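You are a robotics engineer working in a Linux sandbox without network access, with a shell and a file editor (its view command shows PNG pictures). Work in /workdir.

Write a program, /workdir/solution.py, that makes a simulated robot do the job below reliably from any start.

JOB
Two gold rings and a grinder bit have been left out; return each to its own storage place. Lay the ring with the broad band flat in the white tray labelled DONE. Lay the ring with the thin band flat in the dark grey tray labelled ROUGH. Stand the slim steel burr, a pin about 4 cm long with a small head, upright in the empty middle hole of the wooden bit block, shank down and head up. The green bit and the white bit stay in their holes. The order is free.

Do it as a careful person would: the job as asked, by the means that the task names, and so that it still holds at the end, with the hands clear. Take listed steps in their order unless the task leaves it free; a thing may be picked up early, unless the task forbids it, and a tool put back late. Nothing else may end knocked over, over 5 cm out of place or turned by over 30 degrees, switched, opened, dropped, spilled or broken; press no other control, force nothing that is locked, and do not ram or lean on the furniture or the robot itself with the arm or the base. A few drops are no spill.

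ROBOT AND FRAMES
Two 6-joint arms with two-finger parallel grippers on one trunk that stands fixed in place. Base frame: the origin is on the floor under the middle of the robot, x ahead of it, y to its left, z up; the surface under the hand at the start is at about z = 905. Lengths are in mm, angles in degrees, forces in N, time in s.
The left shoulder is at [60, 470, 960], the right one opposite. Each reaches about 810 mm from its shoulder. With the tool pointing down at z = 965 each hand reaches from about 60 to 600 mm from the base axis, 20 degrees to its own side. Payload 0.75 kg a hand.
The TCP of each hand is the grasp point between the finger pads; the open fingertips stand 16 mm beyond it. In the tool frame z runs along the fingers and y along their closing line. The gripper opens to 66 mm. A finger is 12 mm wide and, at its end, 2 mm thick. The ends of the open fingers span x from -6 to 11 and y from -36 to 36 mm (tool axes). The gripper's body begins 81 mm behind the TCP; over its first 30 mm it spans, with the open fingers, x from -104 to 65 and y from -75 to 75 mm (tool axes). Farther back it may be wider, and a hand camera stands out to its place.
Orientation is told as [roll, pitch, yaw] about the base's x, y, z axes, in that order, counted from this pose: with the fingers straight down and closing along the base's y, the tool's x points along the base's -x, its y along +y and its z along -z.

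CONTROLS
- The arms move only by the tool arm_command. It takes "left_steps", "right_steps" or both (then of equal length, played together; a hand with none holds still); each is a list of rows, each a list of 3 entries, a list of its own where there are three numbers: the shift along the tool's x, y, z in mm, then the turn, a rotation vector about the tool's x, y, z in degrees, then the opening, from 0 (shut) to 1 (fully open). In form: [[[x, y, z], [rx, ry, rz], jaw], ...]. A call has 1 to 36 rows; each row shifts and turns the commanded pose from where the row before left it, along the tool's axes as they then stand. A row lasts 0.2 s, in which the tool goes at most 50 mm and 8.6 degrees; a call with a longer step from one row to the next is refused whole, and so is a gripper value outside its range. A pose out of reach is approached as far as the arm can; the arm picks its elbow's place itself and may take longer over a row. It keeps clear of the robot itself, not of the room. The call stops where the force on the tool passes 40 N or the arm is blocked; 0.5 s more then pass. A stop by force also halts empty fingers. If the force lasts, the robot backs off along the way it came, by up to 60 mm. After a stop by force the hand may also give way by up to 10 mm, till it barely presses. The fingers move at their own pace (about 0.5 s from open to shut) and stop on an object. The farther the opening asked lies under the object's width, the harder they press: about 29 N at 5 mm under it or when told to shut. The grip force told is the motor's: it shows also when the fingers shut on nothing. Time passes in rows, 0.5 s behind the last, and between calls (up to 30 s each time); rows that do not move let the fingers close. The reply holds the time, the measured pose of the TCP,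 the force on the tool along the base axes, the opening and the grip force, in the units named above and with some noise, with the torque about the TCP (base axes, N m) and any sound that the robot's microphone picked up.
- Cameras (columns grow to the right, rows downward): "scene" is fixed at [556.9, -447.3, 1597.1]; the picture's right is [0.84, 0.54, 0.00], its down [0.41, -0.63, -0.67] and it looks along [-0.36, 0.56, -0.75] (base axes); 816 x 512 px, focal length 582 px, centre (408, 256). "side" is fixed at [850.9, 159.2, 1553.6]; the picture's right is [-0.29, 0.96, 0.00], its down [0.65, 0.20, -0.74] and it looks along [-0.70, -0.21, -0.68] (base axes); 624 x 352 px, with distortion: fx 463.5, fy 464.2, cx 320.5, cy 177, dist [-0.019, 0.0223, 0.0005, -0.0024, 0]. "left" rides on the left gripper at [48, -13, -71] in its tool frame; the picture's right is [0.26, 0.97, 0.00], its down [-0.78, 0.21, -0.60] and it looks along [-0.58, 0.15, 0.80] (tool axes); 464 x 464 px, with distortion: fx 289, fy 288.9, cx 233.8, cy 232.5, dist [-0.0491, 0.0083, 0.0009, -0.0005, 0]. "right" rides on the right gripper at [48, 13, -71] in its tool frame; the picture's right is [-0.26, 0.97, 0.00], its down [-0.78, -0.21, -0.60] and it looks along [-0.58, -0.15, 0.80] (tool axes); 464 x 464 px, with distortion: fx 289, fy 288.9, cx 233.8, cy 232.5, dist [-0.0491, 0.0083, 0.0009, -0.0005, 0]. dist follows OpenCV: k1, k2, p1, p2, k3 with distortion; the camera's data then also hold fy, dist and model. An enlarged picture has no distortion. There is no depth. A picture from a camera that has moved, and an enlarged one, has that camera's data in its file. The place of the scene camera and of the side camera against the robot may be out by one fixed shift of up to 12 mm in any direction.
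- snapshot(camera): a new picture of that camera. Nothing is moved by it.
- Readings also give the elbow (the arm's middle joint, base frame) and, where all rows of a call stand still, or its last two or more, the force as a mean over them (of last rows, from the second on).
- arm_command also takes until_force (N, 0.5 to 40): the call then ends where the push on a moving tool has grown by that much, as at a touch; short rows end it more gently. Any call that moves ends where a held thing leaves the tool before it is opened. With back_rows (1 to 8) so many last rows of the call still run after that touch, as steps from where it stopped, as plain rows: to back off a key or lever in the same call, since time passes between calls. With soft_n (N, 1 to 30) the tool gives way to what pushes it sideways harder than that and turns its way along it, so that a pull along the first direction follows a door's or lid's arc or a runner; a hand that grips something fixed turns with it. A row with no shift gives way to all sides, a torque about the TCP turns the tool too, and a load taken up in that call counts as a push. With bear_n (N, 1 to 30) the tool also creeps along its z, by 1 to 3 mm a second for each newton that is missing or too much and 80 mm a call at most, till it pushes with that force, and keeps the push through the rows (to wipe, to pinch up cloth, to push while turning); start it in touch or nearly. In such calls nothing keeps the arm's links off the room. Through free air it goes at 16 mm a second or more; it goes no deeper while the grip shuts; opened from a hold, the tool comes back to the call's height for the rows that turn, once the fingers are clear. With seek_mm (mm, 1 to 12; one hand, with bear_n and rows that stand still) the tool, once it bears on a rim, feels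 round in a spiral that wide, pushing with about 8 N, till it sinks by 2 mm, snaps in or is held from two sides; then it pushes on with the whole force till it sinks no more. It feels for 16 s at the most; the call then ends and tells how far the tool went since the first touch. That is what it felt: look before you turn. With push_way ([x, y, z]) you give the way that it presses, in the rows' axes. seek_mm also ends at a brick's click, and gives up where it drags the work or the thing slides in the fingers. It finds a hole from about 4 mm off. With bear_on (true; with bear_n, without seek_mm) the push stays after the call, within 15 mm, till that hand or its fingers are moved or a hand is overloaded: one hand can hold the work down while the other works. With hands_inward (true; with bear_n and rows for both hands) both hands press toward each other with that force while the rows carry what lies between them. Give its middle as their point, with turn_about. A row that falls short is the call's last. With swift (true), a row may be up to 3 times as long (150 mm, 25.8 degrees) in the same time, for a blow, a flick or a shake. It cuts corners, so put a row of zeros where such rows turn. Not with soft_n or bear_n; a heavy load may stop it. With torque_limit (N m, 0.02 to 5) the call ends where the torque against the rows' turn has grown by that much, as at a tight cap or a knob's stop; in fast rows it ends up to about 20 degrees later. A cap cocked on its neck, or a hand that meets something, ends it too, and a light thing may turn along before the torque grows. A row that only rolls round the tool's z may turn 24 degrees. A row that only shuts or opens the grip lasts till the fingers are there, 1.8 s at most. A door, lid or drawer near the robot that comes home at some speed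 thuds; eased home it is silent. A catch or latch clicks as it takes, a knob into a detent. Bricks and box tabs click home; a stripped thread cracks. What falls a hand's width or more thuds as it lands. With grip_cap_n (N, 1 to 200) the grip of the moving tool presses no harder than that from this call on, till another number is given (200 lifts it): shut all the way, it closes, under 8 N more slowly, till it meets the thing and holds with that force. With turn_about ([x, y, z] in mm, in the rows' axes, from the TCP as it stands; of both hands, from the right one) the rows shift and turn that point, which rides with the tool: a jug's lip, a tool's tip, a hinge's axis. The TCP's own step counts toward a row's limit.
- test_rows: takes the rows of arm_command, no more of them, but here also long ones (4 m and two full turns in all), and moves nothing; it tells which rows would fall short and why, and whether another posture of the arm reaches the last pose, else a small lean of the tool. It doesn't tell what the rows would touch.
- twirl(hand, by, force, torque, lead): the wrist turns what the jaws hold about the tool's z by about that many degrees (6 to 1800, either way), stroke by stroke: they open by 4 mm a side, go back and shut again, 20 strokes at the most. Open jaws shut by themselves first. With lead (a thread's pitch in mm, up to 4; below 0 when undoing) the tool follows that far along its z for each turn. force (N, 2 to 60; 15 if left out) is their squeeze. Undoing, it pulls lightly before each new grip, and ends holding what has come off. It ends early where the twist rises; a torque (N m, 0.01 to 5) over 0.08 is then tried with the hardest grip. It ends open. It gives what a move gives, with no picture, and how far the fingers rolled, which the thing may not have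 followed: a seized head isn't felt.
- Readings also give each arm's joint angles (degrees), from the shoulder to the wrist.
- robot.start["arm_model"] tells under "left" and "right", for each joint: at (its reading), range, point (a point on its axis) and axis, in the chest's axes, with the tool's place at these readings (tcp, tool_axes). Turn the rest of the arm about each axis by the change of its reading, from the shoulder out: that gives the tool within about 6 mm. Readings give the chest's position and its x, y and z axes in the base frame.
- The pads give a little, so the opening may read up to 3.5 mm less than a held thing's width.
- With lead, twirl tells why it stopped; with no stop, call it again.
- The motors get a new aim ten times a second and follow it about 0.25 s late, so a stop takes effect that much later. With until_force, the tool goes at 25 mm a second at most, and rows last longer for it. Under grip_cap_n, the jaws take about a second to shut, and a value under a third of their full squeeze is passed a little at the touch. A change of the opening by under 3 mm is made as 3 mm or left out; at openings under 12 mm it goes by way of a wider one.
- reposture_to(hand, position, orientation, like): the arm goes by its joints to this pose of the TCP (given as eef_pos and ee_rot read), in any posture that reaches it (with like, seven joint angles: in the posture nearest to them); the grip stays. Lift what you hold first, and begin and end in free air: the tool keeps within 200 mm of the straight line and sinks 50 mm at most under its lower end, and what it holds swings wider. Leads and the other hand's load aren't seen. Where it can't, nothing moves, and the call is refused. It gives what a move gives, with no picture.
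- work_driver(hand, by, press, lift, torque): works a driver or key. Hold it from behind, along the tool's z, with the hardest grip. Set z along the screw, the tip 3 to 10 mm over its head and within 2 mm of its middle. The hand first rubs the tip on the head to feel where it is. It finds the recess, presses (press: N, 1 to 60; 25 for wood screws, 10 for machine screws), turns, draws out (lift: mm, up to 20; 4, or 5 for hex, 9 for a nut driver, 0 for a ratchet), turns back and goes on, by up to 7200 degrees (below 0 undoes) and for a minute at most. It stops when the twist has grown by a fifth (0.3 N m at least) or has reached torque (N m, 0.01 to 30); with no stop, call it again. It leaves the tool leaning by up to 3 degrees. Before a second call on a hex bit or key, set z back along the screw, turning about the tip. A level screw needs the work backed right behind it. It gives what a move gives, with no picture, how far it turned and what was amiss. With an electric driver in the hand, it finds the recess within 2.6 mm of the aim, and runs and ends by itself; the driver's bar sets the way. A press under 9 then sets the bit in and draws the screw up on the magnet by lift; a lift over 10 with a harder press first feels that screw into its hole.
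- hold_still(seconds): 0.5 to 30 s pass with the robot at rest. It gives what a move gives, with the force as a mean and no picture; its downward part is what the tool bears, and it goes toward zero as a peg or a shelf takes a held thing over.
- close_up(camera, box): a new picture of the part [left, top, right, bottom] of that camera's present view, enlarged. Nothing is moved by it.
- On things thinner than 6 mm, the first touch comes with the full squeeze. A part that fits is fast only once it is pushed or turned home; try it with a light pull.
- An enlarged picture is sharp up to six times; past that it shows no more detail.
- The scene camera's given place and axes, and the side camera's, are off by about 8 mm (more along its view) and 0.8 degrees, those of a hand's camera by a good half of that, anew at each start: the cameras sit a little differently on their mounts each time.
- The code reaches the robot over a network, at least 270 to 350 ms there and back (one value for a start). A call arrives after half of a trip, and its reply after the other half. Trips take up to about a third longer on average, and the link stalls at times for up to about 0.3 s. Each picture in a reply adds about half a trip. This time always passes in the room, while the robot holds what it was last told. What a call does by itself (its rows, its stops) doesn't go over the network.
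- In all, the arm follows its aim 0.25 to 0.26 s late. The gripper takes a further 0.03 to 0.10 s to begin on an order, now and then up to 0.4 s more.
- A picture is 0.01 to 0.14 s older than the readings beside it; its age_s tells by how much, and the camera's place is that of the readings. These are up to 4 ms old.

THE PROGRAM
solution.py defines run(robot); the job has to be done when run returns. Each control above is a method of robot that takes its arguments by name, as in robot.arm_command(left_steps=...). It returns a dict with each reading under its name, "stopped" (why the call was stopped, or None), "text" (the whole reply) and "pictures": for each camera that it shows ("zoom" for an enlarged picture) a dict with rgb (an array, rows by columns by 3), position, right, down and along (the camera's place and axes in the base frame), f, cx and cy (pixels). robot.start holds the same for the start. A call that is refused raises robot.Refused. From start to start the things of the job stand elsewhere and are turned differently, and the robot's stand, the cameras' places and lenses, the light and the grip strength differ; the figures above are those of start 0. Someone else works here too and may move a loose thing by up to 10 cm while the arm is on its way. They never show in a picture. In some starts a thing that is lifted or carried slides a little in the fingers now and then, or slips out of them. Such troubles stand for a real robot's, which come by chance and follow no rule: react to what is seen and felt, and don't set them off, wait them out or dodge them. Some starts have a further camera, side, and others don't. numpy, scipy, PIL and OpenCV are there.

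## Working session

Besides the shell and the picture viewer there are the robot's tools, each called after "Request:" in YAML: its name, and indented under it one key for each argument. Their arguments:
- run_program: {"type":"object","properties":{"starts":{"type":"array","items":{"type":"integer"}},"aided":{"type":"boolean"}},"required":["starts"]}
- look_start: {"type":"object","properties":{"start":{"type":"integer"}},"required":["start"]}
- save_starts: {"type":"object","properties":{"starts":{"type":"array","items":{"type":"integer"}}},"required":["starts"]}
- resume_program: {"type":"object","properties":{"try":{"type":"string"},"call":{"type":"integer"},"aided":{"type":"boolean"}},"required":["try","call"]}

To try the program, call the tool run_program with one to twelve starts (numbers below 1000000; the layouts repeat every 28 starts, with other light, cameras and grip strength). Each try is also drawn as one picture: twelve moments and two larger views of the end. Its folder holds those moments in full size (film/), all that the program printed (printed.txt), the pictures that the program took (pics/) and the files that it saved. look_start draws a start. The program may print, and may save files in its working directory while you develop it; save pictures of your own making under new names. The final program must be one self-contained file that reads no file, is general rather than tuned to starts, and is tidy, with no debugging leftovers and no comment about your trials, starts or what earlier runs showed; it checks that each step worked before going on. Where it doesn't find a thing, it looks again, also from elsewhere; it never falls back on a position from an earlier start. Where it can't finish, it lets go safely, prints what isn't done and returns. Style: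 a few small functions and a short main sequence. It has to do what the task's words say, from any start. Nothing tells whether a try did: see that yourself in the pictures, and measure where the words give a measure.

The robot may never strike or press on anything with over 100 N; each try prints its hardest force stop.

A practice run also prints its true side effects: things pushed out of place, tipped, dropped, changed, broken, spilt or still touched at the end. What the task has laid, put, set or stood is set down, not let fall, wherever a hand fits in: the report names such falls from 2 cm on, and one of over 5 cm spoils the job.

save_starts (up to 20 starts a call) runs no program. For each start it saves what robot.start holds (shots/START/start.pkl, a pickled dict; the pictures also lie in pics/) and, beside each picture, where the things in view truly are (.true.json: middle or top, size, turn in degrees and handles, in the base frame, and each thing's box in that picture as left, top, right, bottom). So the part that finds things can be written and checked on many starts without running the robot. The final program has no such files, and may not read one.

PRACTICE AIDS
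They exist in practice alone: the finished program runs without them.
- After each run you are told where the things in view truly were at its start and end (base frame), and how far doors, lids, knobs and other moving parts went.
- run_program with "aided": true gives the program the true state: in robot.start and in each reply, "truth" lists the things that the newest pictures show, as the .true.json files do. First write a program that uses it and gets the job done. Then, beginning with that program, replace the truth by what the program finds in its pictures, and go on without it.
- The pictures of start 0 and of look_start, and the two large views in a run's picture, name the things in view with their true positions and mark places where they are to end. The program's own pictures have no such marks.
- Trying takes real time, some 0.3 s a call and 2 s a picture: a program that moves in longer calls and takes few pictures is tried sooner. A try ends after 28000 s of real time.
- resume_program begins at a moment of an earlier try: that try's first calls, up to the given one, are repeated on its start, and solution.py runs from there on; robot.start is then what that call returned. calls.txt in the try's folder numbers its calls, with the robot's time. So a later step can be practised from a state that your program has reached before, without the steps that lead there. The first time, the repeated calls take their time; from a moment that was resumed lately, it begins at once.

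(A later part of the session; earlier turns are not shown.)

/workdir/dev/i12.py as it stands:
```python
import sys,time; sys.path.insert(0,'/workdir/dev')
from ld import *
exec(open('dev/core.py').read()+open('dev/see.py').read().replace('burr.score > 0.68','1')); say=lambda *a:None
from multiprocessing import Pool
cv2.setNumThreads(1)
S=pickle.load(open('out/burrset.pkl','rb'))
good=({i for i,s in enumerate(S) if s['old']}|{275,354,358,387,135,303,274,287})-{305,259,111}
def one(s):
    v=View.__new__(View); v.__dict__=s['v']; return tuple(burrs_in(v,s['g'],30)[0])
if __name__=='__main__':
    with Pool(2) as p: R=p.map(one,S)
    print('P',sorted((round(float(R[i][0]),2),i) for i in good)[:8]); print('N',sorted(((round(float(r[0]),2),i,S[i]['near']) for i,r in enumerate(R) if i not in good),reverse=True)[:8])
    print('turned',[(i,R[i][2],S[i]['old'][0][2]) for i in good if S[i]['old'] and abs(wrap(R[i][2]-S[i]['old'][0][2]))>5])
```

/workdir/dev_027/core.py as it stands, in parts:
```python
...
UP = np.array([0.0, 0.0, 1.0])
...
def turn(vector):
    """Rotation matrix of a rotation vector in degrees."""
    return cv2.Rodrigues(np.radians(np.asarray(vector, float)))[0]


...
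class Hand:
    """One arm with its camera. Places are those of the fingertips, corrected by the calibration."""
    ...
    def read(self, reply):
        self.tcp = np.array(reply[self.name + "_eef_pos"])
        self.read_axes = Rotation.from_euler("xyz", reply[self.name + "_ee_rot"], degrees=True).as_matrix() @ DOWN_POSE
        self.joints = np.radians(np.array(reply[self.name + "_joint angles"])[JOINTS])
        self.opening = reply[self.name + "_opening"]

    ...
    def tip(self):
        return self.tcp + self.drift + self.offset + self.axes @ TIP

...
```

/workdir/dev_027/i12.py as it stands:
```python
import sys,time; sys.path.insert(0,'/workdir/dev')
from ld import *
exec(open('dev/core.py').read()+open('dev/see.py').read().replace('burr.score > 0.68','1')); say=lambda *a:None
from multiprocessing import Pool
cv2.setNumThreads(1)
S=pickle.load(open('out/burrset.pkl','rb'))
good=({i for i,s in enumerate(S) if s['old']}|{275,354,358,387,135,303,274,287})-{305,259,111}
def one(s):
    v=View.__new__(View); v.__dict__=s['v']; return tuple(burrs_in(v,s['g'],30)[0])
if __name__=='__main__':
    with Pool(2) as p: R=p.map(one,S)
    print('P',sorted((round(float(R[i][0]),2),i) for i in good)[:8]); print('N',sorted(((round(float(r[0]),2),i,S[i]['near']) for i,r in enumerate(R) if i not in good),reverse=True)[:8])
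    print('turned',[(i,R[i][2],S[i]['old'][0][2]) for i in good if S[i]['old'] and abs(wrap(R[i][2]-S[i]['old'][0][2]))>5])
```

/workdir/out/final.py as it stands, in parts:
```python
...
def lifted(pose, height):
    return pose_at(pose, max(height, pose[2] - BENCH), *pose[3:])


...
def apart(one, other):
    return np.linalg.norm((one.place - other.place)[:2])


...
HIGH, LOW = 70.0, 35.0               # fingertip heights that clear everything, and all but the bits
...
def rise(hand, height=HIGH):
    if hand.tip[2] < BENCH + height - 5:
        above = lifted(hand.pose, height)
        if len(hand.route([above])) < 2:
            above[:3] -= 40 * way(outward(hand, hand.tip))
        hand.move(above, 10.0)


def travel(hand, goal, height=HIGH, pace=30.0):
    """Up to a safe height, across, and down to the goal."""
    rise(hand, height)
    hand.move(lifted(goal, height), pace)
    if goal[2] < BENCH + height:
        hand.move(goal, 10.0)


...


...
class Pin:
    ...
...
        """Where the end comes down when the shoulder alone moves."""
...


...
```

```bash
    return [(abs(lean) + abs(wrap(heading - ahead)) / 15, grasp_pose(point, ahead + wrap(heading - ahead), lean))
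            for heading in headings for lean in leans]


def rise(hand, height=HIGH):
    if hand.tip[2] < BENCH + height - 5:
        above = lifted(hand.pose, height)
        if len(hand.route([above])) < 2:
            above[:3] -= 40 * way(outward(hand, hand.tip))
        hand.move(above, 10.0)


def travel(hand, goal, height=HIGH, pace=30.0):
    """Up to a safe height, across, and down to the goal."""
    rise(hand, height)
    hand.move(lifted(goal, height), pace)
    if goal[2] < BENCH + height:
        hand.move(goal, 10.0)


# ---------------------------------------------------------------- finding

SURVEY = np.array([(200, 270, 0), (350, 330, 0), (350, 130, 0), (200, 70, 0), (300, 75, -40)])    # x, y, heading
FINDERS = {"tray": trays_in, "block": blocks_in, "ring": rings_in, "burr": rods_in}
TRAY_OF = {"broad ring": "white tray", "thin ring": "grey tray"}
PAIRS = ("white tray", "grey tray"), ("broad ring", "thin ring")        # the first has the greater trait


def look_at(hand, name, guess):
    """Bring the camera near to where a thing is thought to be; gives what is seen there of its kind."""
    short, height = (55, 120) if kind(name) == "tray" else (90, HIGH)
    ahead, far = outward(hand, guess.place), np.linalg.norm((guess.place - hand.shoulder)[:2])
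    rise(hand)
    hand.jaw = FULL_OPEN
    travel(hand, pose_at(hand.shoulder + min(far - short, 520) * way(ahead), height, ahead))
    if kind(name) == "tray":
        return trays_in(hand.view_of(hand.shoot()), guess.place, 100)
    if kind(name) == "ring":
        ring = ring_in(hand.close_up(guess.place, 45), guess, 30)
        return [ring] if ring.score > 0.55 else []
    if name == "burr":
        return burrs_in(hand.close_up(guess.place, 55), guess, 30)
    view = hand.close_up(at_height(guess.place, 25), 75)
    return [b._replace(trait=head_above(view, middle_hole(view, b))) for b in blocks_in(view, guess.place, 30)]


class Cell:
    """The two hands, of which one works at a time, and what is known of the things."""

    def __init__(self, robot):
        self.hands, self.active = [Hand(robot, "left"), Hand(robot, "right")], None
        self.held, self.held_from = None, None
        self.things, self.seen_by = {}, {}
        self.surveys, self.views, self.old_leads = 0, [], []

    def park(self, but=None):
        for hand in self.hands:
            if hand is not but and self.active in (None, hand):
                travel(hand, pose_at([260, 380 * hand.side], 170, 0))

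    def take(self, hand):
        """Park the other hand and let this one work."""
        self.park(but=hand)
        self.active, hand.offset = hand, np.zeros(3)
        return hand

    def others(self, name):
        return {other: thing for other, thing in self.things.items() if other != name}

    def nearest_hand(self, *places):
        return min(self.hands, key=lambda hand: max(np.linalg.norm(place - hand.shoulder) for place in places))

    def place_of(self, name):
        return (self.things.get(name) or self.find(name)).place

    def survey(self):
        """Photograph the bench with both hands, each time from other places; the first time, calibrate them."""
        self.views, aside = [], 25 * way(137 * self.surveys) * (self.surveys > 0)
        for hand in self.hands:
            rise(self.take(hand))
            hand.jaw, pictures = FULL_OPEN, []
            for x, y, heading in SURVEY * [1, hand.side, hand.side] + aside:
                travel(hand, pose_at([x, y], 170, heading))
                pictures.append(hand.shoot())
            if self.surveys == 0:
                calibrate_mount(hand, [hand.view_of(picture) for picture in pictures])
                calibrate_bias(hand, [hand.view_of(picture) for picture in pictures[:4]])
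            self.views += [hand.view_of(picture) for picture in pictures]
        self.surveys += 1

    def is_new(self, name, thing):
        """Is this something else than the other known things of its kind?"""
        size = 80 if kind(name) == "tray" else 30
        return all(apart(thing, other) > size for key, other in self.others(name).items() if kind(key) == kind(name))

    def leads(self, name):
        """The likeliest few places of a thing, going by the last survey; those that came up before count less."""
        def promise(thing):
            return thing.score - 0.08 * sum(key == name and apart(thing, old) < 30 for key, old in self.old_leads)

        found, leads = [], []
        for view in self.views:
            found += FINDERS[kind(name)](view, np.array([370, view.place[1]]), np.array([160, 230]))
        for thing in sorted(found, key=promise, reverse=True):
            if len(leads) < 4 and self.is_new(name, thing) and all(apart(thing, lead) > 30 for lead in leads):
                leads.append(thing._replace(place=at_height(thing.place, 0)))
        self.old_leads += [(name, lead) for lead in leads]
        return leads

    def guesses(self, name):
        """Where to look for a thing: where it was last, then where new surveys lead."""
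        yield from [self.things.pop(name)] if name in self.things else self.leads(name)
        for _ in range(2):
            self.survey()
            yield from self.leads(name)

    def find(self, name, hand=None):
        """See a thing afresh and from near by, looking for it elsewhere if it has gone."""
        for guess in self.guesses(name):
            for thing in look_at(self.take(hand or self.nearest_hand(guess.place)), name, guess):
                if self.is_new(name, thing):
                    self.things[name], self.seen_by[name] = thing._replace(place=at_height(thing.place, 0)), self.active
                    self.tell_apart()
                    return self.things[name]
        raise Trouble(f"the {name} is nowhere to be seen")

    def tell_apart(self):
        """Of a pair, the traits tell which is which."""
        for one, other in PAIRS:
            if {one, other} <= self.things.keys() and self.things[one].trait < self.things[other].trait:
                for known in (self.things, self.seen_by):
                    known[one], known[other] = known[other], known[one]
                raise Trouble(f"what was taken for the {one} is the {other}")

    def find_with_neighbours(self, name, hand=None):
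        """The hands place things a little differently, so what stands close must be seen by the same one."""
        thing, hand = self.find(name, hand), self.active
        for other, neighbour in self.others(name).items():
            if kind(other) in ("tray", "block") and apart(thing, neighbour) < 130 and self.seen_by[other] is not hand:
                self.find(other, hand)
        return thing

    def sight(self, hand, name, within):
        """Measure a ring or the burr again from the pose of the grasp."""
        match, size, least = (burr_in, 22, 0.44) if name == "burr" else (ring_in, 14, 0.55)
        guess = self.things[name]
        view = hand.close_up(guess.place, within + size)
        thing = match(view, guess, within)
        if thing.score < least:
            raise Trouble(f"the {name} is not lying where it was")
        self.things[name] = thing._replace(place=hit(view.place, thing.place - view.place, BENCH), trait=guess.trait)
        return self.things[name]


# ---------------------------------------------------------------- handling

def straddle(cell, hand, name, goal):
    """Rest the open fingers on both sides of a thing, correcting by sight; gives the pose of the grasp."""
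    turned, lean = goal[3] - cell.things[name].heading, goal[4]
    thing = cell.sight(hand, name, 25.0)
    hand.grip(OPENINGS[kind(name)])
    for height in (14.0, 6.0, 6.0, 6.0, 6.0):
        hand.move(grasp_pose(thing.place, thing.heading + turned, lean, height), 6.0)
        hand.touch(goal[2])
        if abs(hand.tip[2] - goal[2]) > 12:
            raise Trouble(f"the fingers do not find the surface beside the {name}")
        hand.offset = hand.offset + (goal[2] - hand.tip[2]) * UP
        thing = cell.sight(hand, name, 10.0)
        goal = grasp_pose(thing.place, thing.heading + turned, lean)
        along, across, _ = np.abs((hand.tip - goal[:3]) @ turn(goal[3] * UP))
        if along < (1.2 if lean == SLANT else 2.0) and across < 3.0:
            return goal
        hand.nod(hand.tip[2] + 6.0)
    raise Trouble(f"the fingers do not settle beside the {name}")


def pick(cell, hand, name, goal):
    travel(cell.take(hand), lifted(goal, HIGH))
    goal = straddle(cell, hand, name, goal)
    hand.grip(0.0)
    least, most = WIDTHS[kind(name)]
    if not least < hand.opening < most:
        hand.grip(OPENINGS[kind(name)])
        raise Trouble(f"the {name} was not gripped")
    cell.held, cell.held_from = name, goal


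def let_go(cell, hand, place, opening):
    name, cell.held = cell.held, None
    cell.things[name] = cell.things[name]._replace(place=at_height(place, 0))
    hand.grip(opening)


def put_down(cell, hand, goal):
    """Carry the held thing to the goal, low unless something is in the way; lower it till it rests, and let go."""
    steps = between([lifted(hand.pose, LOW), lifted(goal, LOW)], 15.0, 15.0)
    height = LOW if room(steps, hand.opening, cell.others(cell.held)) > 10 else HIGH
    travel(hand, lifted(goal, goal[2] - BENCH + 17.0), height, 15.0)
    hand.touch(goal[2])
    if abs(hand.tip[2] - goal[2]) > 10:
        raise Trouble(f"the {cell.held} does not come to rest where it should")
    let_go(cell, hand, hand.tip, OPENINGS[kind(cell.held)] - 4.0)
    hand.move(lifted(hand.pose, LOW), 10.0)


def free_hand(cell, hand):
    """Put back what is still held or, failing that, lower it where the hand is; then let go."""
    with suppress(Trouble):
        if cell.held and hand.holding:
            rise(hand)
            put_down(cell, hand, cell.held_from)
    with suppress(Trouble):
        if cell.held and hand.holding:
            hand.touch(BENCH)
    with suppress(Trouble):
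        if cell.held:
            let_go(cell, hand, hand.tip, OPENINGS[kind(cell.held)])


# ---------------------------------------------------------------- the rings

def lies_in(cell, ring, tray):
    if ring not in cell.things or tray not in cell.things:
        return False
    ring, tray = cell.things[ring], cell.things[tray]
    return bool(np.all(np.abs((ring.place - tray.place) @ turn(tray.heading * UP))[:2] < [60, 40]))


def tray_pose(cell, hand, ring):
    """Where the hand sets the ring down: as near its tray's middle and as upright as it can."""
    tray, options = cell.things[TRAY_OF[ring]], []
    for x, y, lean in itertools.product((-32, -16, 0, 16, 32), (-12, 0, 12), (0.0, 12.0, 24.0, 36.0)):
        spot = tray.place + turn(tray.heading * UP) @ [x, y, 0]
        options.append((np.hypot(x, y) / 3 + lean, grasp_pose(spot, outward(hand, spot), lean, TRAY_FLOOR)))
    return first(choices(hand, options, OPENINGS["ring"], cell.others(ring), 3.0), f"reach into the {TRAY_OF[ring]}")


def bring_ring(cell, ring):
    """Carry a ring to its tray; true if it is seen lying there already."""
    tray = TRAY_OF[ring]
    hand = cell.nearest_hand(cell.place_of(ring), cell.place_of(tray))
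    cell.find(tray, hand)
    cell.find_with_neighbours(ring, hand)
    if lies_in(cell, ring, tray):
        return True
    goal = tray_pose(cell, cell.take(hand), ring)
    options = grasps(hand, cell.things[ring].place, range(0, 360, 15), (0.0, 12.0, 24.0))
    grasp = first(choices(hand, options, OPENINGS["ring"], cell.others(ring), -3.0), f"grasp the {ring}")
    pick(cell, hand, ring, grasp)
    put_down(cell, hand, goal)
    return False


def lay_ring(cell, ring):
    """Bring a ring a step nearer to lying alone in its tray; true once it is seen there."""
    for stray in TRAY_OF.keys() - {ring}:
        if lies_in(cell, stray, TRAY_OF[ring]):
            bring_ring(cell, stray)
    return bring_ring(cell, ring)


# ---------------------------------------------------------------- the burr

def slanted_grasp(cell, burr, least):
    """The right hand's grasp from which a burr can be turned upright, or None."""
    options = grasps(cell.hands[1], burr.place, [burr.heading], [SLANT])
    return next(choices(cell.hands[1], options, OPENINGS["burr"], cell.others("burr"), least), None)


def handy_lies(cell):
    """Ways for the burr to lie in which it can be taken at a slant even if it rolls a little, the nearest first."""
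    burr, right = cell.things["burr"], cell.hands[1]
    lies = [Thing(0, at_height((x, y), 0), heading)
            for x, y, heading in itertools.product(range(320, 421, 20), range(-380, 1, 20), range(0, 360, 20))]
    for lie in sorted(lies, key=lambda lie: apart(lie, burr) + abs(wrap(lie.heading - burr.heading))):
        rolled = [Thing(0, lie.place + 15 * way(outward(right, lie.place)), lie.heading + off) for off in (0, -15, 15)]
        clear = room([pose_at(lie.place, 0, lie.heading + 90)], 40.0, cell.others("burr")) > 15
        if clear and all(slanted_grasp(cell, burr, 15.0) is not None for burr in rolled):
            yield lie


def reposition_burr(cell, hand):
    """Lay the burr where the right hand has the reach and the room to take it at a slant."""
    burr, others = cell.things["burr"], cell.others("burr")
    options = grasps(hand, burr.place, [burr.heading, burr.heading + 180], (0.0, 12.0, -12.0, 24.0, -24.0))
    grasp = first(choices(hand, options, OPENINGS["burr"], others, -3.0), "grasp the burr")
    ways = (grasps(hand, lie.place, [lie.heading + grasp[3] - burr.heading], [grasp[4]]) for lie in handy_lies(cell))
    goals = (goal for options in ways for goal in choices(hand, options, OPENINGS["burr"], others, 10.0))
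    goal = first(goals, "lay the burr within reach")
    pick(cell, hand, "burr", grasp)
    put_down(cell, hand, goal)


class Pin:
    """The held burr: its shank's direction and end, from the fingertips in tool axes."""

    def __init__(self, hand, burr):
        self.hand, between_pads = hand, [1, 0, 1]
        self.shank = unit(hand.axes.T @ -(way(burr.heading) + 0.05 * UP) * between_pads)
        self.end = hand.axes.T @ (burr.place + 1.5 * UP - 19 * way(burr.heading) - hand.tip) * between_pads
        self.lean = np.degrees(np.arctan2(self.shank[0], self.shank[2])) + 2.0

    @property
    def point(self):
        return self.hand.tip + self.hand.axes @ self.end

    @property
    def corners(self):
        flank = np.cross(self.shank, [0, 1, 0])
        return np.array([self.end + along * self.shank + x * flank + [0, y, 0]
                         for along in (0.4, -20) for x in (-1.5, 1.5) for y in (-2, 2)])

    def measure(self, within, view=None):
        found = shank_end_in(view or self.hand.close_up(self.point, 13.0), self.end, self.shank, within)
        if found.score < 0.45:
            raise Trouble("the burr's shank is not where it should be")
        self.end = found.place

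    def end_shows(self):
        return shank_end_in(self.hand.close_up(self.point, 12.0), self.end, self.shank, (1.2, 2.5)).score > 0.6

    def pose(self, point, heading):
        """The hand's pose in which the burr is upright with its end at this point."""
        return np.r_[point - tool_axes(heading, self.lean) @ self.end, heading, self.lean]

    def level(self, z):
        """The fingertips' level when the end is at this one."""
        return z + self.hand.tip[2] - self.point[2]

    def landing(self, z):
        """Where the end comes down when the shoulder alone moves."""
        return hit(self.point, np.cross(self.hand.shoulder_motion[3:], self.point - self.hand.shoulder), z)


def see_hole(hand, pin, around, within):
    """Find the hole, and measure the shank's end anew if it is in the same picture; gives the view as well."""
    view = hand.close_up(around, within + 5)
    if np.linalg.norm(pin.point - around) < within:
        pin.measure((1.5, 1.5), view)
    view.hide(pin.corners)
    hole = hole_in(view, around, within)
    if hole.score < 0.42:
        raise Trouble("the block's empty hole is not in sight")
    return hole.place, view


def gauge_hole(hand, pin, block, heading):
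    """Sight the hole, tell its distance by the block's size, then feel the block's top beside it."""
    hole = middle_hole(hand.close_up(at_height(block.place, 35), 85), block)
    for height in (45.0, 20.0):
        hand.move(pin.pose(hole + height * UP, heading), 12.0)
        hole, _ = see_hole(hand, pin, hole, 16.0)
    hole = hole_by_size(hand.view_of(hand.shoot()), hole, block.heading)
    pin.measure((6.0, 2.0))
    hand.move(pin.pose(hole + 6 * way(heading + 90) + 10 * UP, heading), 5.0)
    hand.touch(pin.level(hole[2]), 1.5, 6.0)
    if pin.point[2] < hole[2] - 6.0:
        raise Trouble("the burr does not find the block's top")
    hole[2] = pin.point[2]
    hand.nod(pin.level(hole[2] + 8.0))
    return see_hole(hand, pin, hole, 18.0)[0]


def line_up(hand, pin, hole, aside):
    """Bring the shank's end by sight to where it will come down in the hole; gives the hole as last seen."""
    for _ in range(10):
        if pin.point[2] < hole[2] + 3.5:
            hand.nod(pin.level(hole[2] + 6.0))
        hole, view = see_hole(hand, pin, hole, 9.0)
        miss = pin.landing(hole[2]) - hole - aside
        if np.linalg.norm(miss) < 0.4:
            break
        hand.shift((hole[2] + 6.0 - pin.point[2]) * UP - miss, 3.0)
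    return hole, view


def slip_in(hand, pin, hole, heading):
    """Line the shank up over the hole and lower it, again and again till it is felt and seen to go in."""
    start, across, tops = hole, pin.end[1], []
    for beyond in (0.0, 0.0, 0.6, -0.6, 0.0, 1.2, -1.2, 0.3, -0.3):
        hole, view = line_up(hand, pin, hole, beyond * way(heading))
        if np.linalg.norm(hole - start) > 15 or abs(pin.end[1] - across) > 0.6:
            raise Trouble("the block or the burr is being pushed askew")
        hand.touch(pin.level(hole[2]), 1.5, 5.0)
        if not pin.end_shows() and pin.point[2] < hole[2] - 3.5:
            return hole
        tops.append(pin.point[2])
        hole = hit(view.place, hole - view.place, np.mean(tops[-3:]))
    raise Trouble("the burr does not go into the hole")


def heading_at_block(cell, hand, pin):
    """The hand comes from a long side of the block, between the bits, and best askew to its own arm."""
    block, options = cell.things["block"], []
    hole, ahead = at_height(block.place, BLOCK_TOP), outward(hand, block.place)
    for side, off in itertools.product((-90, 90), range(-35, 36, 5)):
        askew = wrap(block.heading + side + off - ahead)
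        options.append((abs(off) / 2 + max(0, 45 - abs(askew)) / 2 + abs(askew) / 30, pin.pose(hole, ahead + askew)))
    return first(choices(hand, options, 13.0, cell.others("burr"), 1.0, HIGH + 15), "reach the hole")[3]


def insert_burr(cell, hand, grasp):
    pick(cell, hand, "burr", grasp)
    pin, block = Pin(hand, cell.things["burr"]), cell.things["block"]
    hand.move(lifted(hand.pose, 25.0), 8.0)
    pin.measure((7.0, 4.0))
    hand.offset = np.zeros(3)
    heading = heading_at_block(cell, hand, pin)
    travel(hand, pin.pose(at_height(block.place, BLOCK_TOP + 45), heading), HIGH + 5, 12.0)
    hole = slip_in(hand, pin, gauge_hole(hand, pin, block, heading), heading)
    let_go(cell, hand, hole, 13.0)
    hand.shift(5 * UP - 18 * way(heading), 5.0)


def stand_burr(cell):
    """Bring the burr a step nearer to standing in the block; true once it is seen there."""
    right = cell.hands[1]
    block = cell.find("block", right)
    if block.trait > 0.45 and "burr" in cell.things and apart(block, cell.things["burr"]) < 40:
        return True
    burr, hand = cell.find_with_neighbours("burr"), cell.seen_by["burr"]
    grasp = slanted_grasp(cell, burr, 5.0) if hand is right else None
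    if grasp is None:
        reposition_burr(cell, hand)
    else:
        insert_burr(cell, right, grasp)
    return False


# ---------------------------------------------------------------- the job

GOALS = {"the broad ring lying in the white tray": lambda cell: lay_ring(cell, "broad ring"),
         "the thin ring lying in the grey tray": lambda cell: lay_ring(cell, "thin ring"),
         "the burr standing in the block": stand_burr}


def attempt(cell, step, *arguments):
    """Take a step and give its result; if it does not work out, say why and free the hand."""
    try:
        return step(cell, *arguments)
    except Trouble as trouble:
        print(f"Note: {trouble}.")
        free_hand(cell, cell.active)
        return None


def achieve(cell, goal):
    return any(attempt(cell, GOALS[goal]) for _ in range(6))


def run(robot):
    cell = Cell(robot)
    for name in (*TRAY_OF.values(), *TRAY_OF, "block", "burr"):
        attempt(cell, Cell.find, name)
    for goal in GOALS:
        achieve(cell, goal)
    undone = [goal for goal in GOALS if not achieve(cell, goal)]    # a last look at each, mending what has not held
    attempt(cell, Cell.park)
    for goal in undone:
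        print(f"Not done: {goal}.")
E
cat fin/a.py fin/b.py fin/c.py > out/final.py; python3 -m py_compile out/final.py; wc out/final.py; awk 'length>120{print FILENAME": "FNR": "length}' fin/?.py; python3 -m pyflakes out/final.py 2>&1 | head
```

```text
 1200  7026 56658 out/final.py
python3.13: No module named pyflakes
```

```bash
cd /workdir; cat > fin/ed.py <<'E'
import sys
A,B,C=(f'/workdir/fin/{n}.py' for n in 'abc')
def sub(path, pairs):
    s=open(path).read()
    for a,b in pairs:
        assert s.count(a)==1,(path,a,s.count(a))
        s=s.replace(a,b)
    open(path,'w').write(s)
def cut(path,a,b,new):
    s=open(path).read(); i=s.index(a); j=s.index(b,i) if b else len(s)
    open(path,'w').write(s[:i]+new+s[j:])
def source(): return ''.join(open(p).read() for p in (A,B,C))
def build(*extra):
    s=source(); open('/workdir/out/final.py','w').write(s)
    for k,l in enumerate(s.split('\n')):
        if len(l)>120: print('long',k+1,len(l))
    s+=''.join(open(f'/workdir/fin/{n}.py').read() for n in extra); compile(s,'s','exec'); open('/workdir/solution.py','w').write(s)
E
cat > fin/spy.py <<'E'


import pickle as _pickle, time as _time, traceback as _tb, sys as _sys
_out = open("log.txt", "w")
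_KEPT, SEEN, _H = [], {}, []
np.set_printoptions(precision=2, suppress=True, linewidth=200)
def say(*a): print(*a, file=_out, flush=True)
def tr(n='steel burr bit'):
    t = SEEN.get(n); return t and (t['centre'], t['tilt'])
class Spy:
    def __init__(s, robot):
        s.robot, s.start, s.Refused, s.n = robot, robot.start, robot.Refused, 0
        s.note(robot.start)
    def note(s, r):
        for t in r.get('truth') or []:
            if 'centre' in t: SEEN[t['name']] = t
    def __getattr__(s, name):
        f = getattr(s.robot, name)
        def call(**kw):
            r = f(**kw); s.n += 1; s.note(r)
            if r.get("stopped"): say("STOP call", s.n, r["stopped"], r.get('left_eef_pos'), r.get('right_eef_pos'))
            if "heard" in r["text"]: say("NOTE", s.n, [l for l in r["text"].split("\n") if "heard" in l])
            return r
        return call
def _after(owner, name, log):
    f = owner[name] if isinstance(owner, dict) else getattr(owner, name)
    def g(*a, **k):
        r = f(*a, **k); log(r, *a, **k); return r
    owner.__setitem__(name, g) if isinstance(owner, dict) else setattr(owner, name, g)
def _sh(t): return f"{t.score:.2f} {t.place[:2]} h{t.heading:.0f} t{t.trait:.2f}"
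def _keep(view, hand, picture):
    f, names = _sys._getframe(2), []
    while f and len(names) < 3:
        if f.f_code.co_name not in ('g', 'close_up', '<listcomp>'): names.append((f.f_code.co_name, f.f_locals.get('name', ''), f.f_locals.get('guess')))
        f = f.f_back
    d = dict(view.__dict__); d["rgb"] = cv2.imencode(".png", view.rgb)[1]; d["free"] = cv2.imencode(".png", view.free)[1]
    _KEPT.append((names[0][0], d, dict(name=names[0][1], guess=names[0][2] and tuple(names[0][2]), hand=hand.name, truth=dict(SEEN))))
_G = globals()
_after(Hand, 'view_of', _keep)
_after(Hand, 'send', lambda r, h, p: _H.append(h.tip[2]))
_touch = Hand.touch
def _t(h, level, *a):
    _H[:] = [h.tip[2]]
    try: _touch(h, level, *a)
    finally: say('   touch', a, (np.array(_H) - level).round(1))
Hand.touch = _t
_after(Hand, 'grip', lambda r, h, o: o == 0 and say('GRIP', h.opening))
_after(Cell, 'survey', lambda r, c: say('SURVEY', c.surveys))
_after(Cell, 'leads', lambda r, c, n: say(' leads', n, [(round(float(t.score), 2), *t.place[:2].round().tolist()) for t in r]))
_after(Cell, 'sight', lambda r, c, h, n, w: say('  sight', n, _sh(r), 'tip', h.tip, 'offset', h.offset[2].round(1)))
_after(_G, 'look_at', lambda r, h, n, g: say(' LOOK' if r else ' MISS', n, h.name, g.place[:2].round(), [_sh(t) for t in r], len(_KEPT) - 1, tr() if n == 'burr' else ''))
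_after(_G, 'see_hole', lambda r, h, p, a, w: say('    hole', r[0], 'end', p.end))
_after(_G, 'line_up', lambda r, h, p, hole, aside: say('   lined', (p.landing(r[0][2]) - r[0]) @ turn(h.angles[0] * UP)))
_after(Pin, 'end_shows', lambda r, p: say('PECK', r, p.point, tr()))
_after(_G, 'slip_in', lambda r, *a: say('IN'))
_after(_G, 'reposition_burr', lambda r, *a: say('REPOSITIONED'))
_after(_G, 'achieve', lambda r, c, g: say('GOAL', r, g))
_free = free_hand
def free_hand(cell, hand):
    say('TROUBLE', _sys.exc_info()[1]); _free(cell, hand)
_run = run
def run(robot):
    t = _time.time()
    try:
        _run(Spy(robot))
    except Exception:
        say(_tb.format_exc()); print(_tb.format_exc()[-300:])
    say("TIME", round(_time.time() - t), "cpu", round(_time.process_time()))
    _pickle.dump(_KEPT, open("views.pkl", "wb"))
E
cat > fin/brief.py <<'E'
import sys,re
for r in sys.argv[1:]:
    o=[]
    for l in open(r+'/log.txt'):
        l=l.strip(); w=l.split(' ')[0]
        if w=='sight': o.append('s')
        elif w=='GRIP': o.append('G'+l.split()[1])
        elif w=='MISS': o.append('?'+l.split()[1])
        elif w=='SURVEY' and l!='SURVEY 1': o.append('{SV}')
        elif w=='PECK': o.append('p')
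        elif w=='IN': o.append('IN')
        elif w=='REPOSITIONED': o.append('R')
        elif w=='GOAL': o.append('|' if 'True' in l else 'FAILED|')
        elif w=='TROUBLE': o.append('sw' if 'taken for' in l else '<'+l[8:100]+'>')
        elif w in('NOTE','TIME','DROP','REGRASPED') or 'Error' in l: o.append(l[:70])
    print(r.split('start')[-1]+':',' '.join(o).replace('s s','ss').replace('s s','ss').replace('p p','pp').replace('p p','pp'))
E
cd fin; python3 - <<'E'
from ed import *
sub(C,[('''            rise(hand)
            put_down(cell, hand, cell.held_from)''','''            travel(hand, lifted(cell.held_from, HIGH), pace=15.0)
            put_down(cell, hand, cell.held_from)'''),
('all(slanted_grasp(cell, burr, 15.0) is not None for burr in rolled)','all(slanted_grasp(cell, other, 15.0) is not None for other in rolled)'),
('''block.trait > 0.45 and "burr" in cell.things and apart(block, cell.things["burr"]) < 40''','''block.trait > 0.45 and apart(block, cell.things.get("burr", block)) < 40''')])
build('spy')
E
cd ..; sed -e "s#exec(open('dev/core.py').*#exec(open('out/final.py').read().replace('burr.score > 0.68','1'))#" -e "s#burrs_in(v,s\['g'\],30)#burrs_in(v,Thing(0,s['g'],37.0),30)#" dev/i12.py > dev/i14.py; time python3 dev/i14.py
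```

```text
P [(0.71, 1), (0.77, 36), (0.77, 72), (0.77, 270), (0.77, 275), (0.79, 46), (0.8, 32), (0.8, 134)]
N [(0.73, 312, np.True_), (0.71, 318, np.True_), (0.65, 314, np.True_), (0.64, 355, np.False_), (0.64, 122, np.False_), (0.64, 115, np.False_), (0.6, 155, np.False_), (0.59, 14, np.False_)]
turned [(132, np.float64(169.81524232029915), np.float64(175.1151867210865))]
real	4m32.603s
user	8m47.855s
sys	0m7.575s
```

```bash
cd /workdir; ls; ls fin; wc -l solution.py fin/*.py; cat fin/ed.py; cat fin/spy.py; cat fin/brief.py
```

```text
__pycache__
dev
dev_022
dev_027
fin
log.txt
out
pics
runs
shots
solution.py
start0
a.py
b.py
brief.py
c.py
ed.py
spy.py
  1269 solution.py
   445 fin/a.py
   235 fin/b.py
    16 fin/brief.py
   520 fin/c.py
    17 fin/ed.py
    69 fin/spy.py
  2571 total
import sys
A,B,C=(f'/workdir/fin/{n}.py' for n in 'abc')
def sub(path, pairs):
    s=open(path).read()
    for a,b in pairs:
        assert s.count(a)==1,(path,a,s.count(a))
        s=s.replace(a,b)
    open(path,'w').write(s)
def cut(path,a,b,new):
    s=open(path).read(); i=s.index(a); j=s.index(b,i) if b else len(s)
    open(path,'w').write(s[:i]+new+s[j:])
def source(): return ''.join(open(p).read() for p in (A,B,C))
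def build(*extra):
    s=source(); open('/workdir/out/final.py','w').write(s)
    for k,l in enumerate(s.split('\n')):
        if len(l)>120: print('long',k+1,len(l))
    s+=''.join(open(f'/workdir/fin/{n}.py').read() for n in extra); compile(s,'s','exec'); open('/workdir/solution.py','w').write(s)


import pickle as _pickle, time as _time, traceback as _tb, sys as _sys
_out = open("log.txt", "w")
_KEPT, SEEN, _H = [], {}, []
np.set_printoptions(precision=2, suppress=True, linewidth=200)
def say(*a): print(*a, file=_out, flush=True)
def tr(n='steel burr bit'):
    t = SEEN.get(n); return t and (t['centre'], t['tilt'])
class Spy:
    def __init__(s, robot):
        s.robot, s.start, s.Refused, s.n = robot, robot.start, robot.Refused, 0
        s.note(robot.start)
    def note(s, r):
        for t in r.get('truth') or []:
            if 'centre' in t: SEEN[t['name']] = t
    def __getattr__(s, name):
        f = getattr(s.robot, name)
        def call(**kw):
            r = f(**kw); s.n += 1; s.note(r)
            if r.get("stopped"): say("STOP call", s.n, r["stopped"], r.get('left_eef_pos'), r.get('right_eef_pos'))
            if "heard" in r["text"]: say("NOTE", s.n, [l for l in r["text"].split("\n") if "heard" in l])
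            return r
        return call
def _after(owner, name, log):
    f = owner[name] if isinstance(owner, dict) else getattr(owner, name)
    def g(*a, **k):
        r = f(*a, **k); log(r, *a, **k); return r
    owner.__setitem__(name, g) if isinstance(owner, dict) else setattr(owner, name, g)
def _sh(t): return f"{t.score:.2f} {t.place[:2]} h{t.heading:.0f} t{t.trait:.2f}"
def _keep(view, hand, picture):
    f, names = _sys._getframe(2), []
    while f and len(names) < 3:
        if f.f_code.co_name not in ('g', 'close_up', '<listcomp>'): names.append((f.f_code.co_name, f.f_locals.get('name', ''), f.f_locals.get('guess')))
        f = f.f_back
    d = dict(view.__dict__); d["rgb"] = cv2.imencode(".png", view.rgb)[1]; d["free"] = cv2.imencode(".png", view.free)[1]
    _KEPT.append((names[0][0], d, dict(name=names[0][1], guess=names[0][2] and tuple(names[0][2]), hand=hand.name, truth=dict(SEEN))))
_G = globals()
_after(Hand, 'view_of', _keep)
_after(Hand, 'send', lambda r, h, p: _H.append(h.tip[2]))
_touch = Hand.touch
def _t(h, level, *a):
    _H[:] = [h.tip[2]]
    try: _touch(h, level, *a)
    finally: say('   touch', a, (np.array(_H) - level).round(1))
Hand.touch = _t
_after(Hand, 'grip', lambda r, h, o: o == 0 and say('GRIP', h.opening))
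_after(Cell, 'survey', lambda r, c: say('SURVEY', c.surveys))
_after(Cell, 'leads', lambda r, c, n: say(' leads', n, [(round(float(t.score), 2), *t.place[:2].round().tolist()) for t in r]))
_after(Cell, 'sight', lambda r, c, h, n, w: say('  sight', n, _sh(r), 'tip', h.tip, 'offset', h.offset[2].round(1)))
_after(_G, 'look_at', lambda r, h, n, g: say(' LOOK' if r else ' MISS', n, h.name, g.place[:2].round(), [_sh(t) for t in r], len(_KEPT) - 1, tr() if n == 'burr' else ''))
_after(_G, 'see_hole', lambda r, h, p, a, w: say('    hole', r[0], 'end', p.end))
_after(_G, 'line_up', lambda r, h, p, hole, aside: say('   lined', (p.landing(r[0][2]) - r[0]) @ turn(h.angles[0] * UP)))
_after(Pin, 'end_shows', lambda r, p: say('PECK', r, p.point, tr()))
_after(_G, 'slip_in', lambda r, *a: say('IN'))
_after(_G, 'reposition_burr', lambda r, *a: say('REPOSITIONED'))
_after(_G, 'achieve', lambda r, c, g: say('GOAL', r, g))
_free = free_hand
def free_hand(cell, hand):
    say('TROUBLE', _sys.exc_info()[1]); _free(cell, hand)
_run = run
def run(robot):
    t = _time.time()
    try:
        _run(Spy(robot))
    except Exception:
        say(_tb.format_exc()); print(_tb.format_exc()[-300:])
    say("TIME", round(_time.time() - t), "cpu", round(_time.process_time()))
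    _pickle.dump(_KEPT, open("views.pkl", "wb"))
import sys,re
for r in sys.argv[1:]:
    o=[]
    for l in open(r+'/log.txt'):
        l=l.strip(); w=l.split(' ')[0]
        if w=='sight': o.append('s')
        elif w=='GRIP': o.append('G'+l.split()[1])
        elif w=='MISS': o.append('?'+l.split()[1])
        elif w=='SURVEY' and l!='SURVEY 1': o.append('{SV}')
        elif w=='PECK': o.append('p')
        elif w=='IN': o.append('IN')
        elif w=='REPOSITIONED': o.append('R')
        elif w=='GOAL': o.append('|' if 'True' in l else 'FAILED|')
        elif w=='TROUBLE': o.append('sw' if 'taken for' in l else '<'+l[8:100]+'>')
        elif w in('NOTE','TIME','DROP','REGRASPED') or 'Error' in l: o.append(l[:70])
    print(r.split('start')[-1]+':',' '.join(o).replace('s s','ss').replace('s s','ss').replace('p p','pp').replace('p p','pp'))
```

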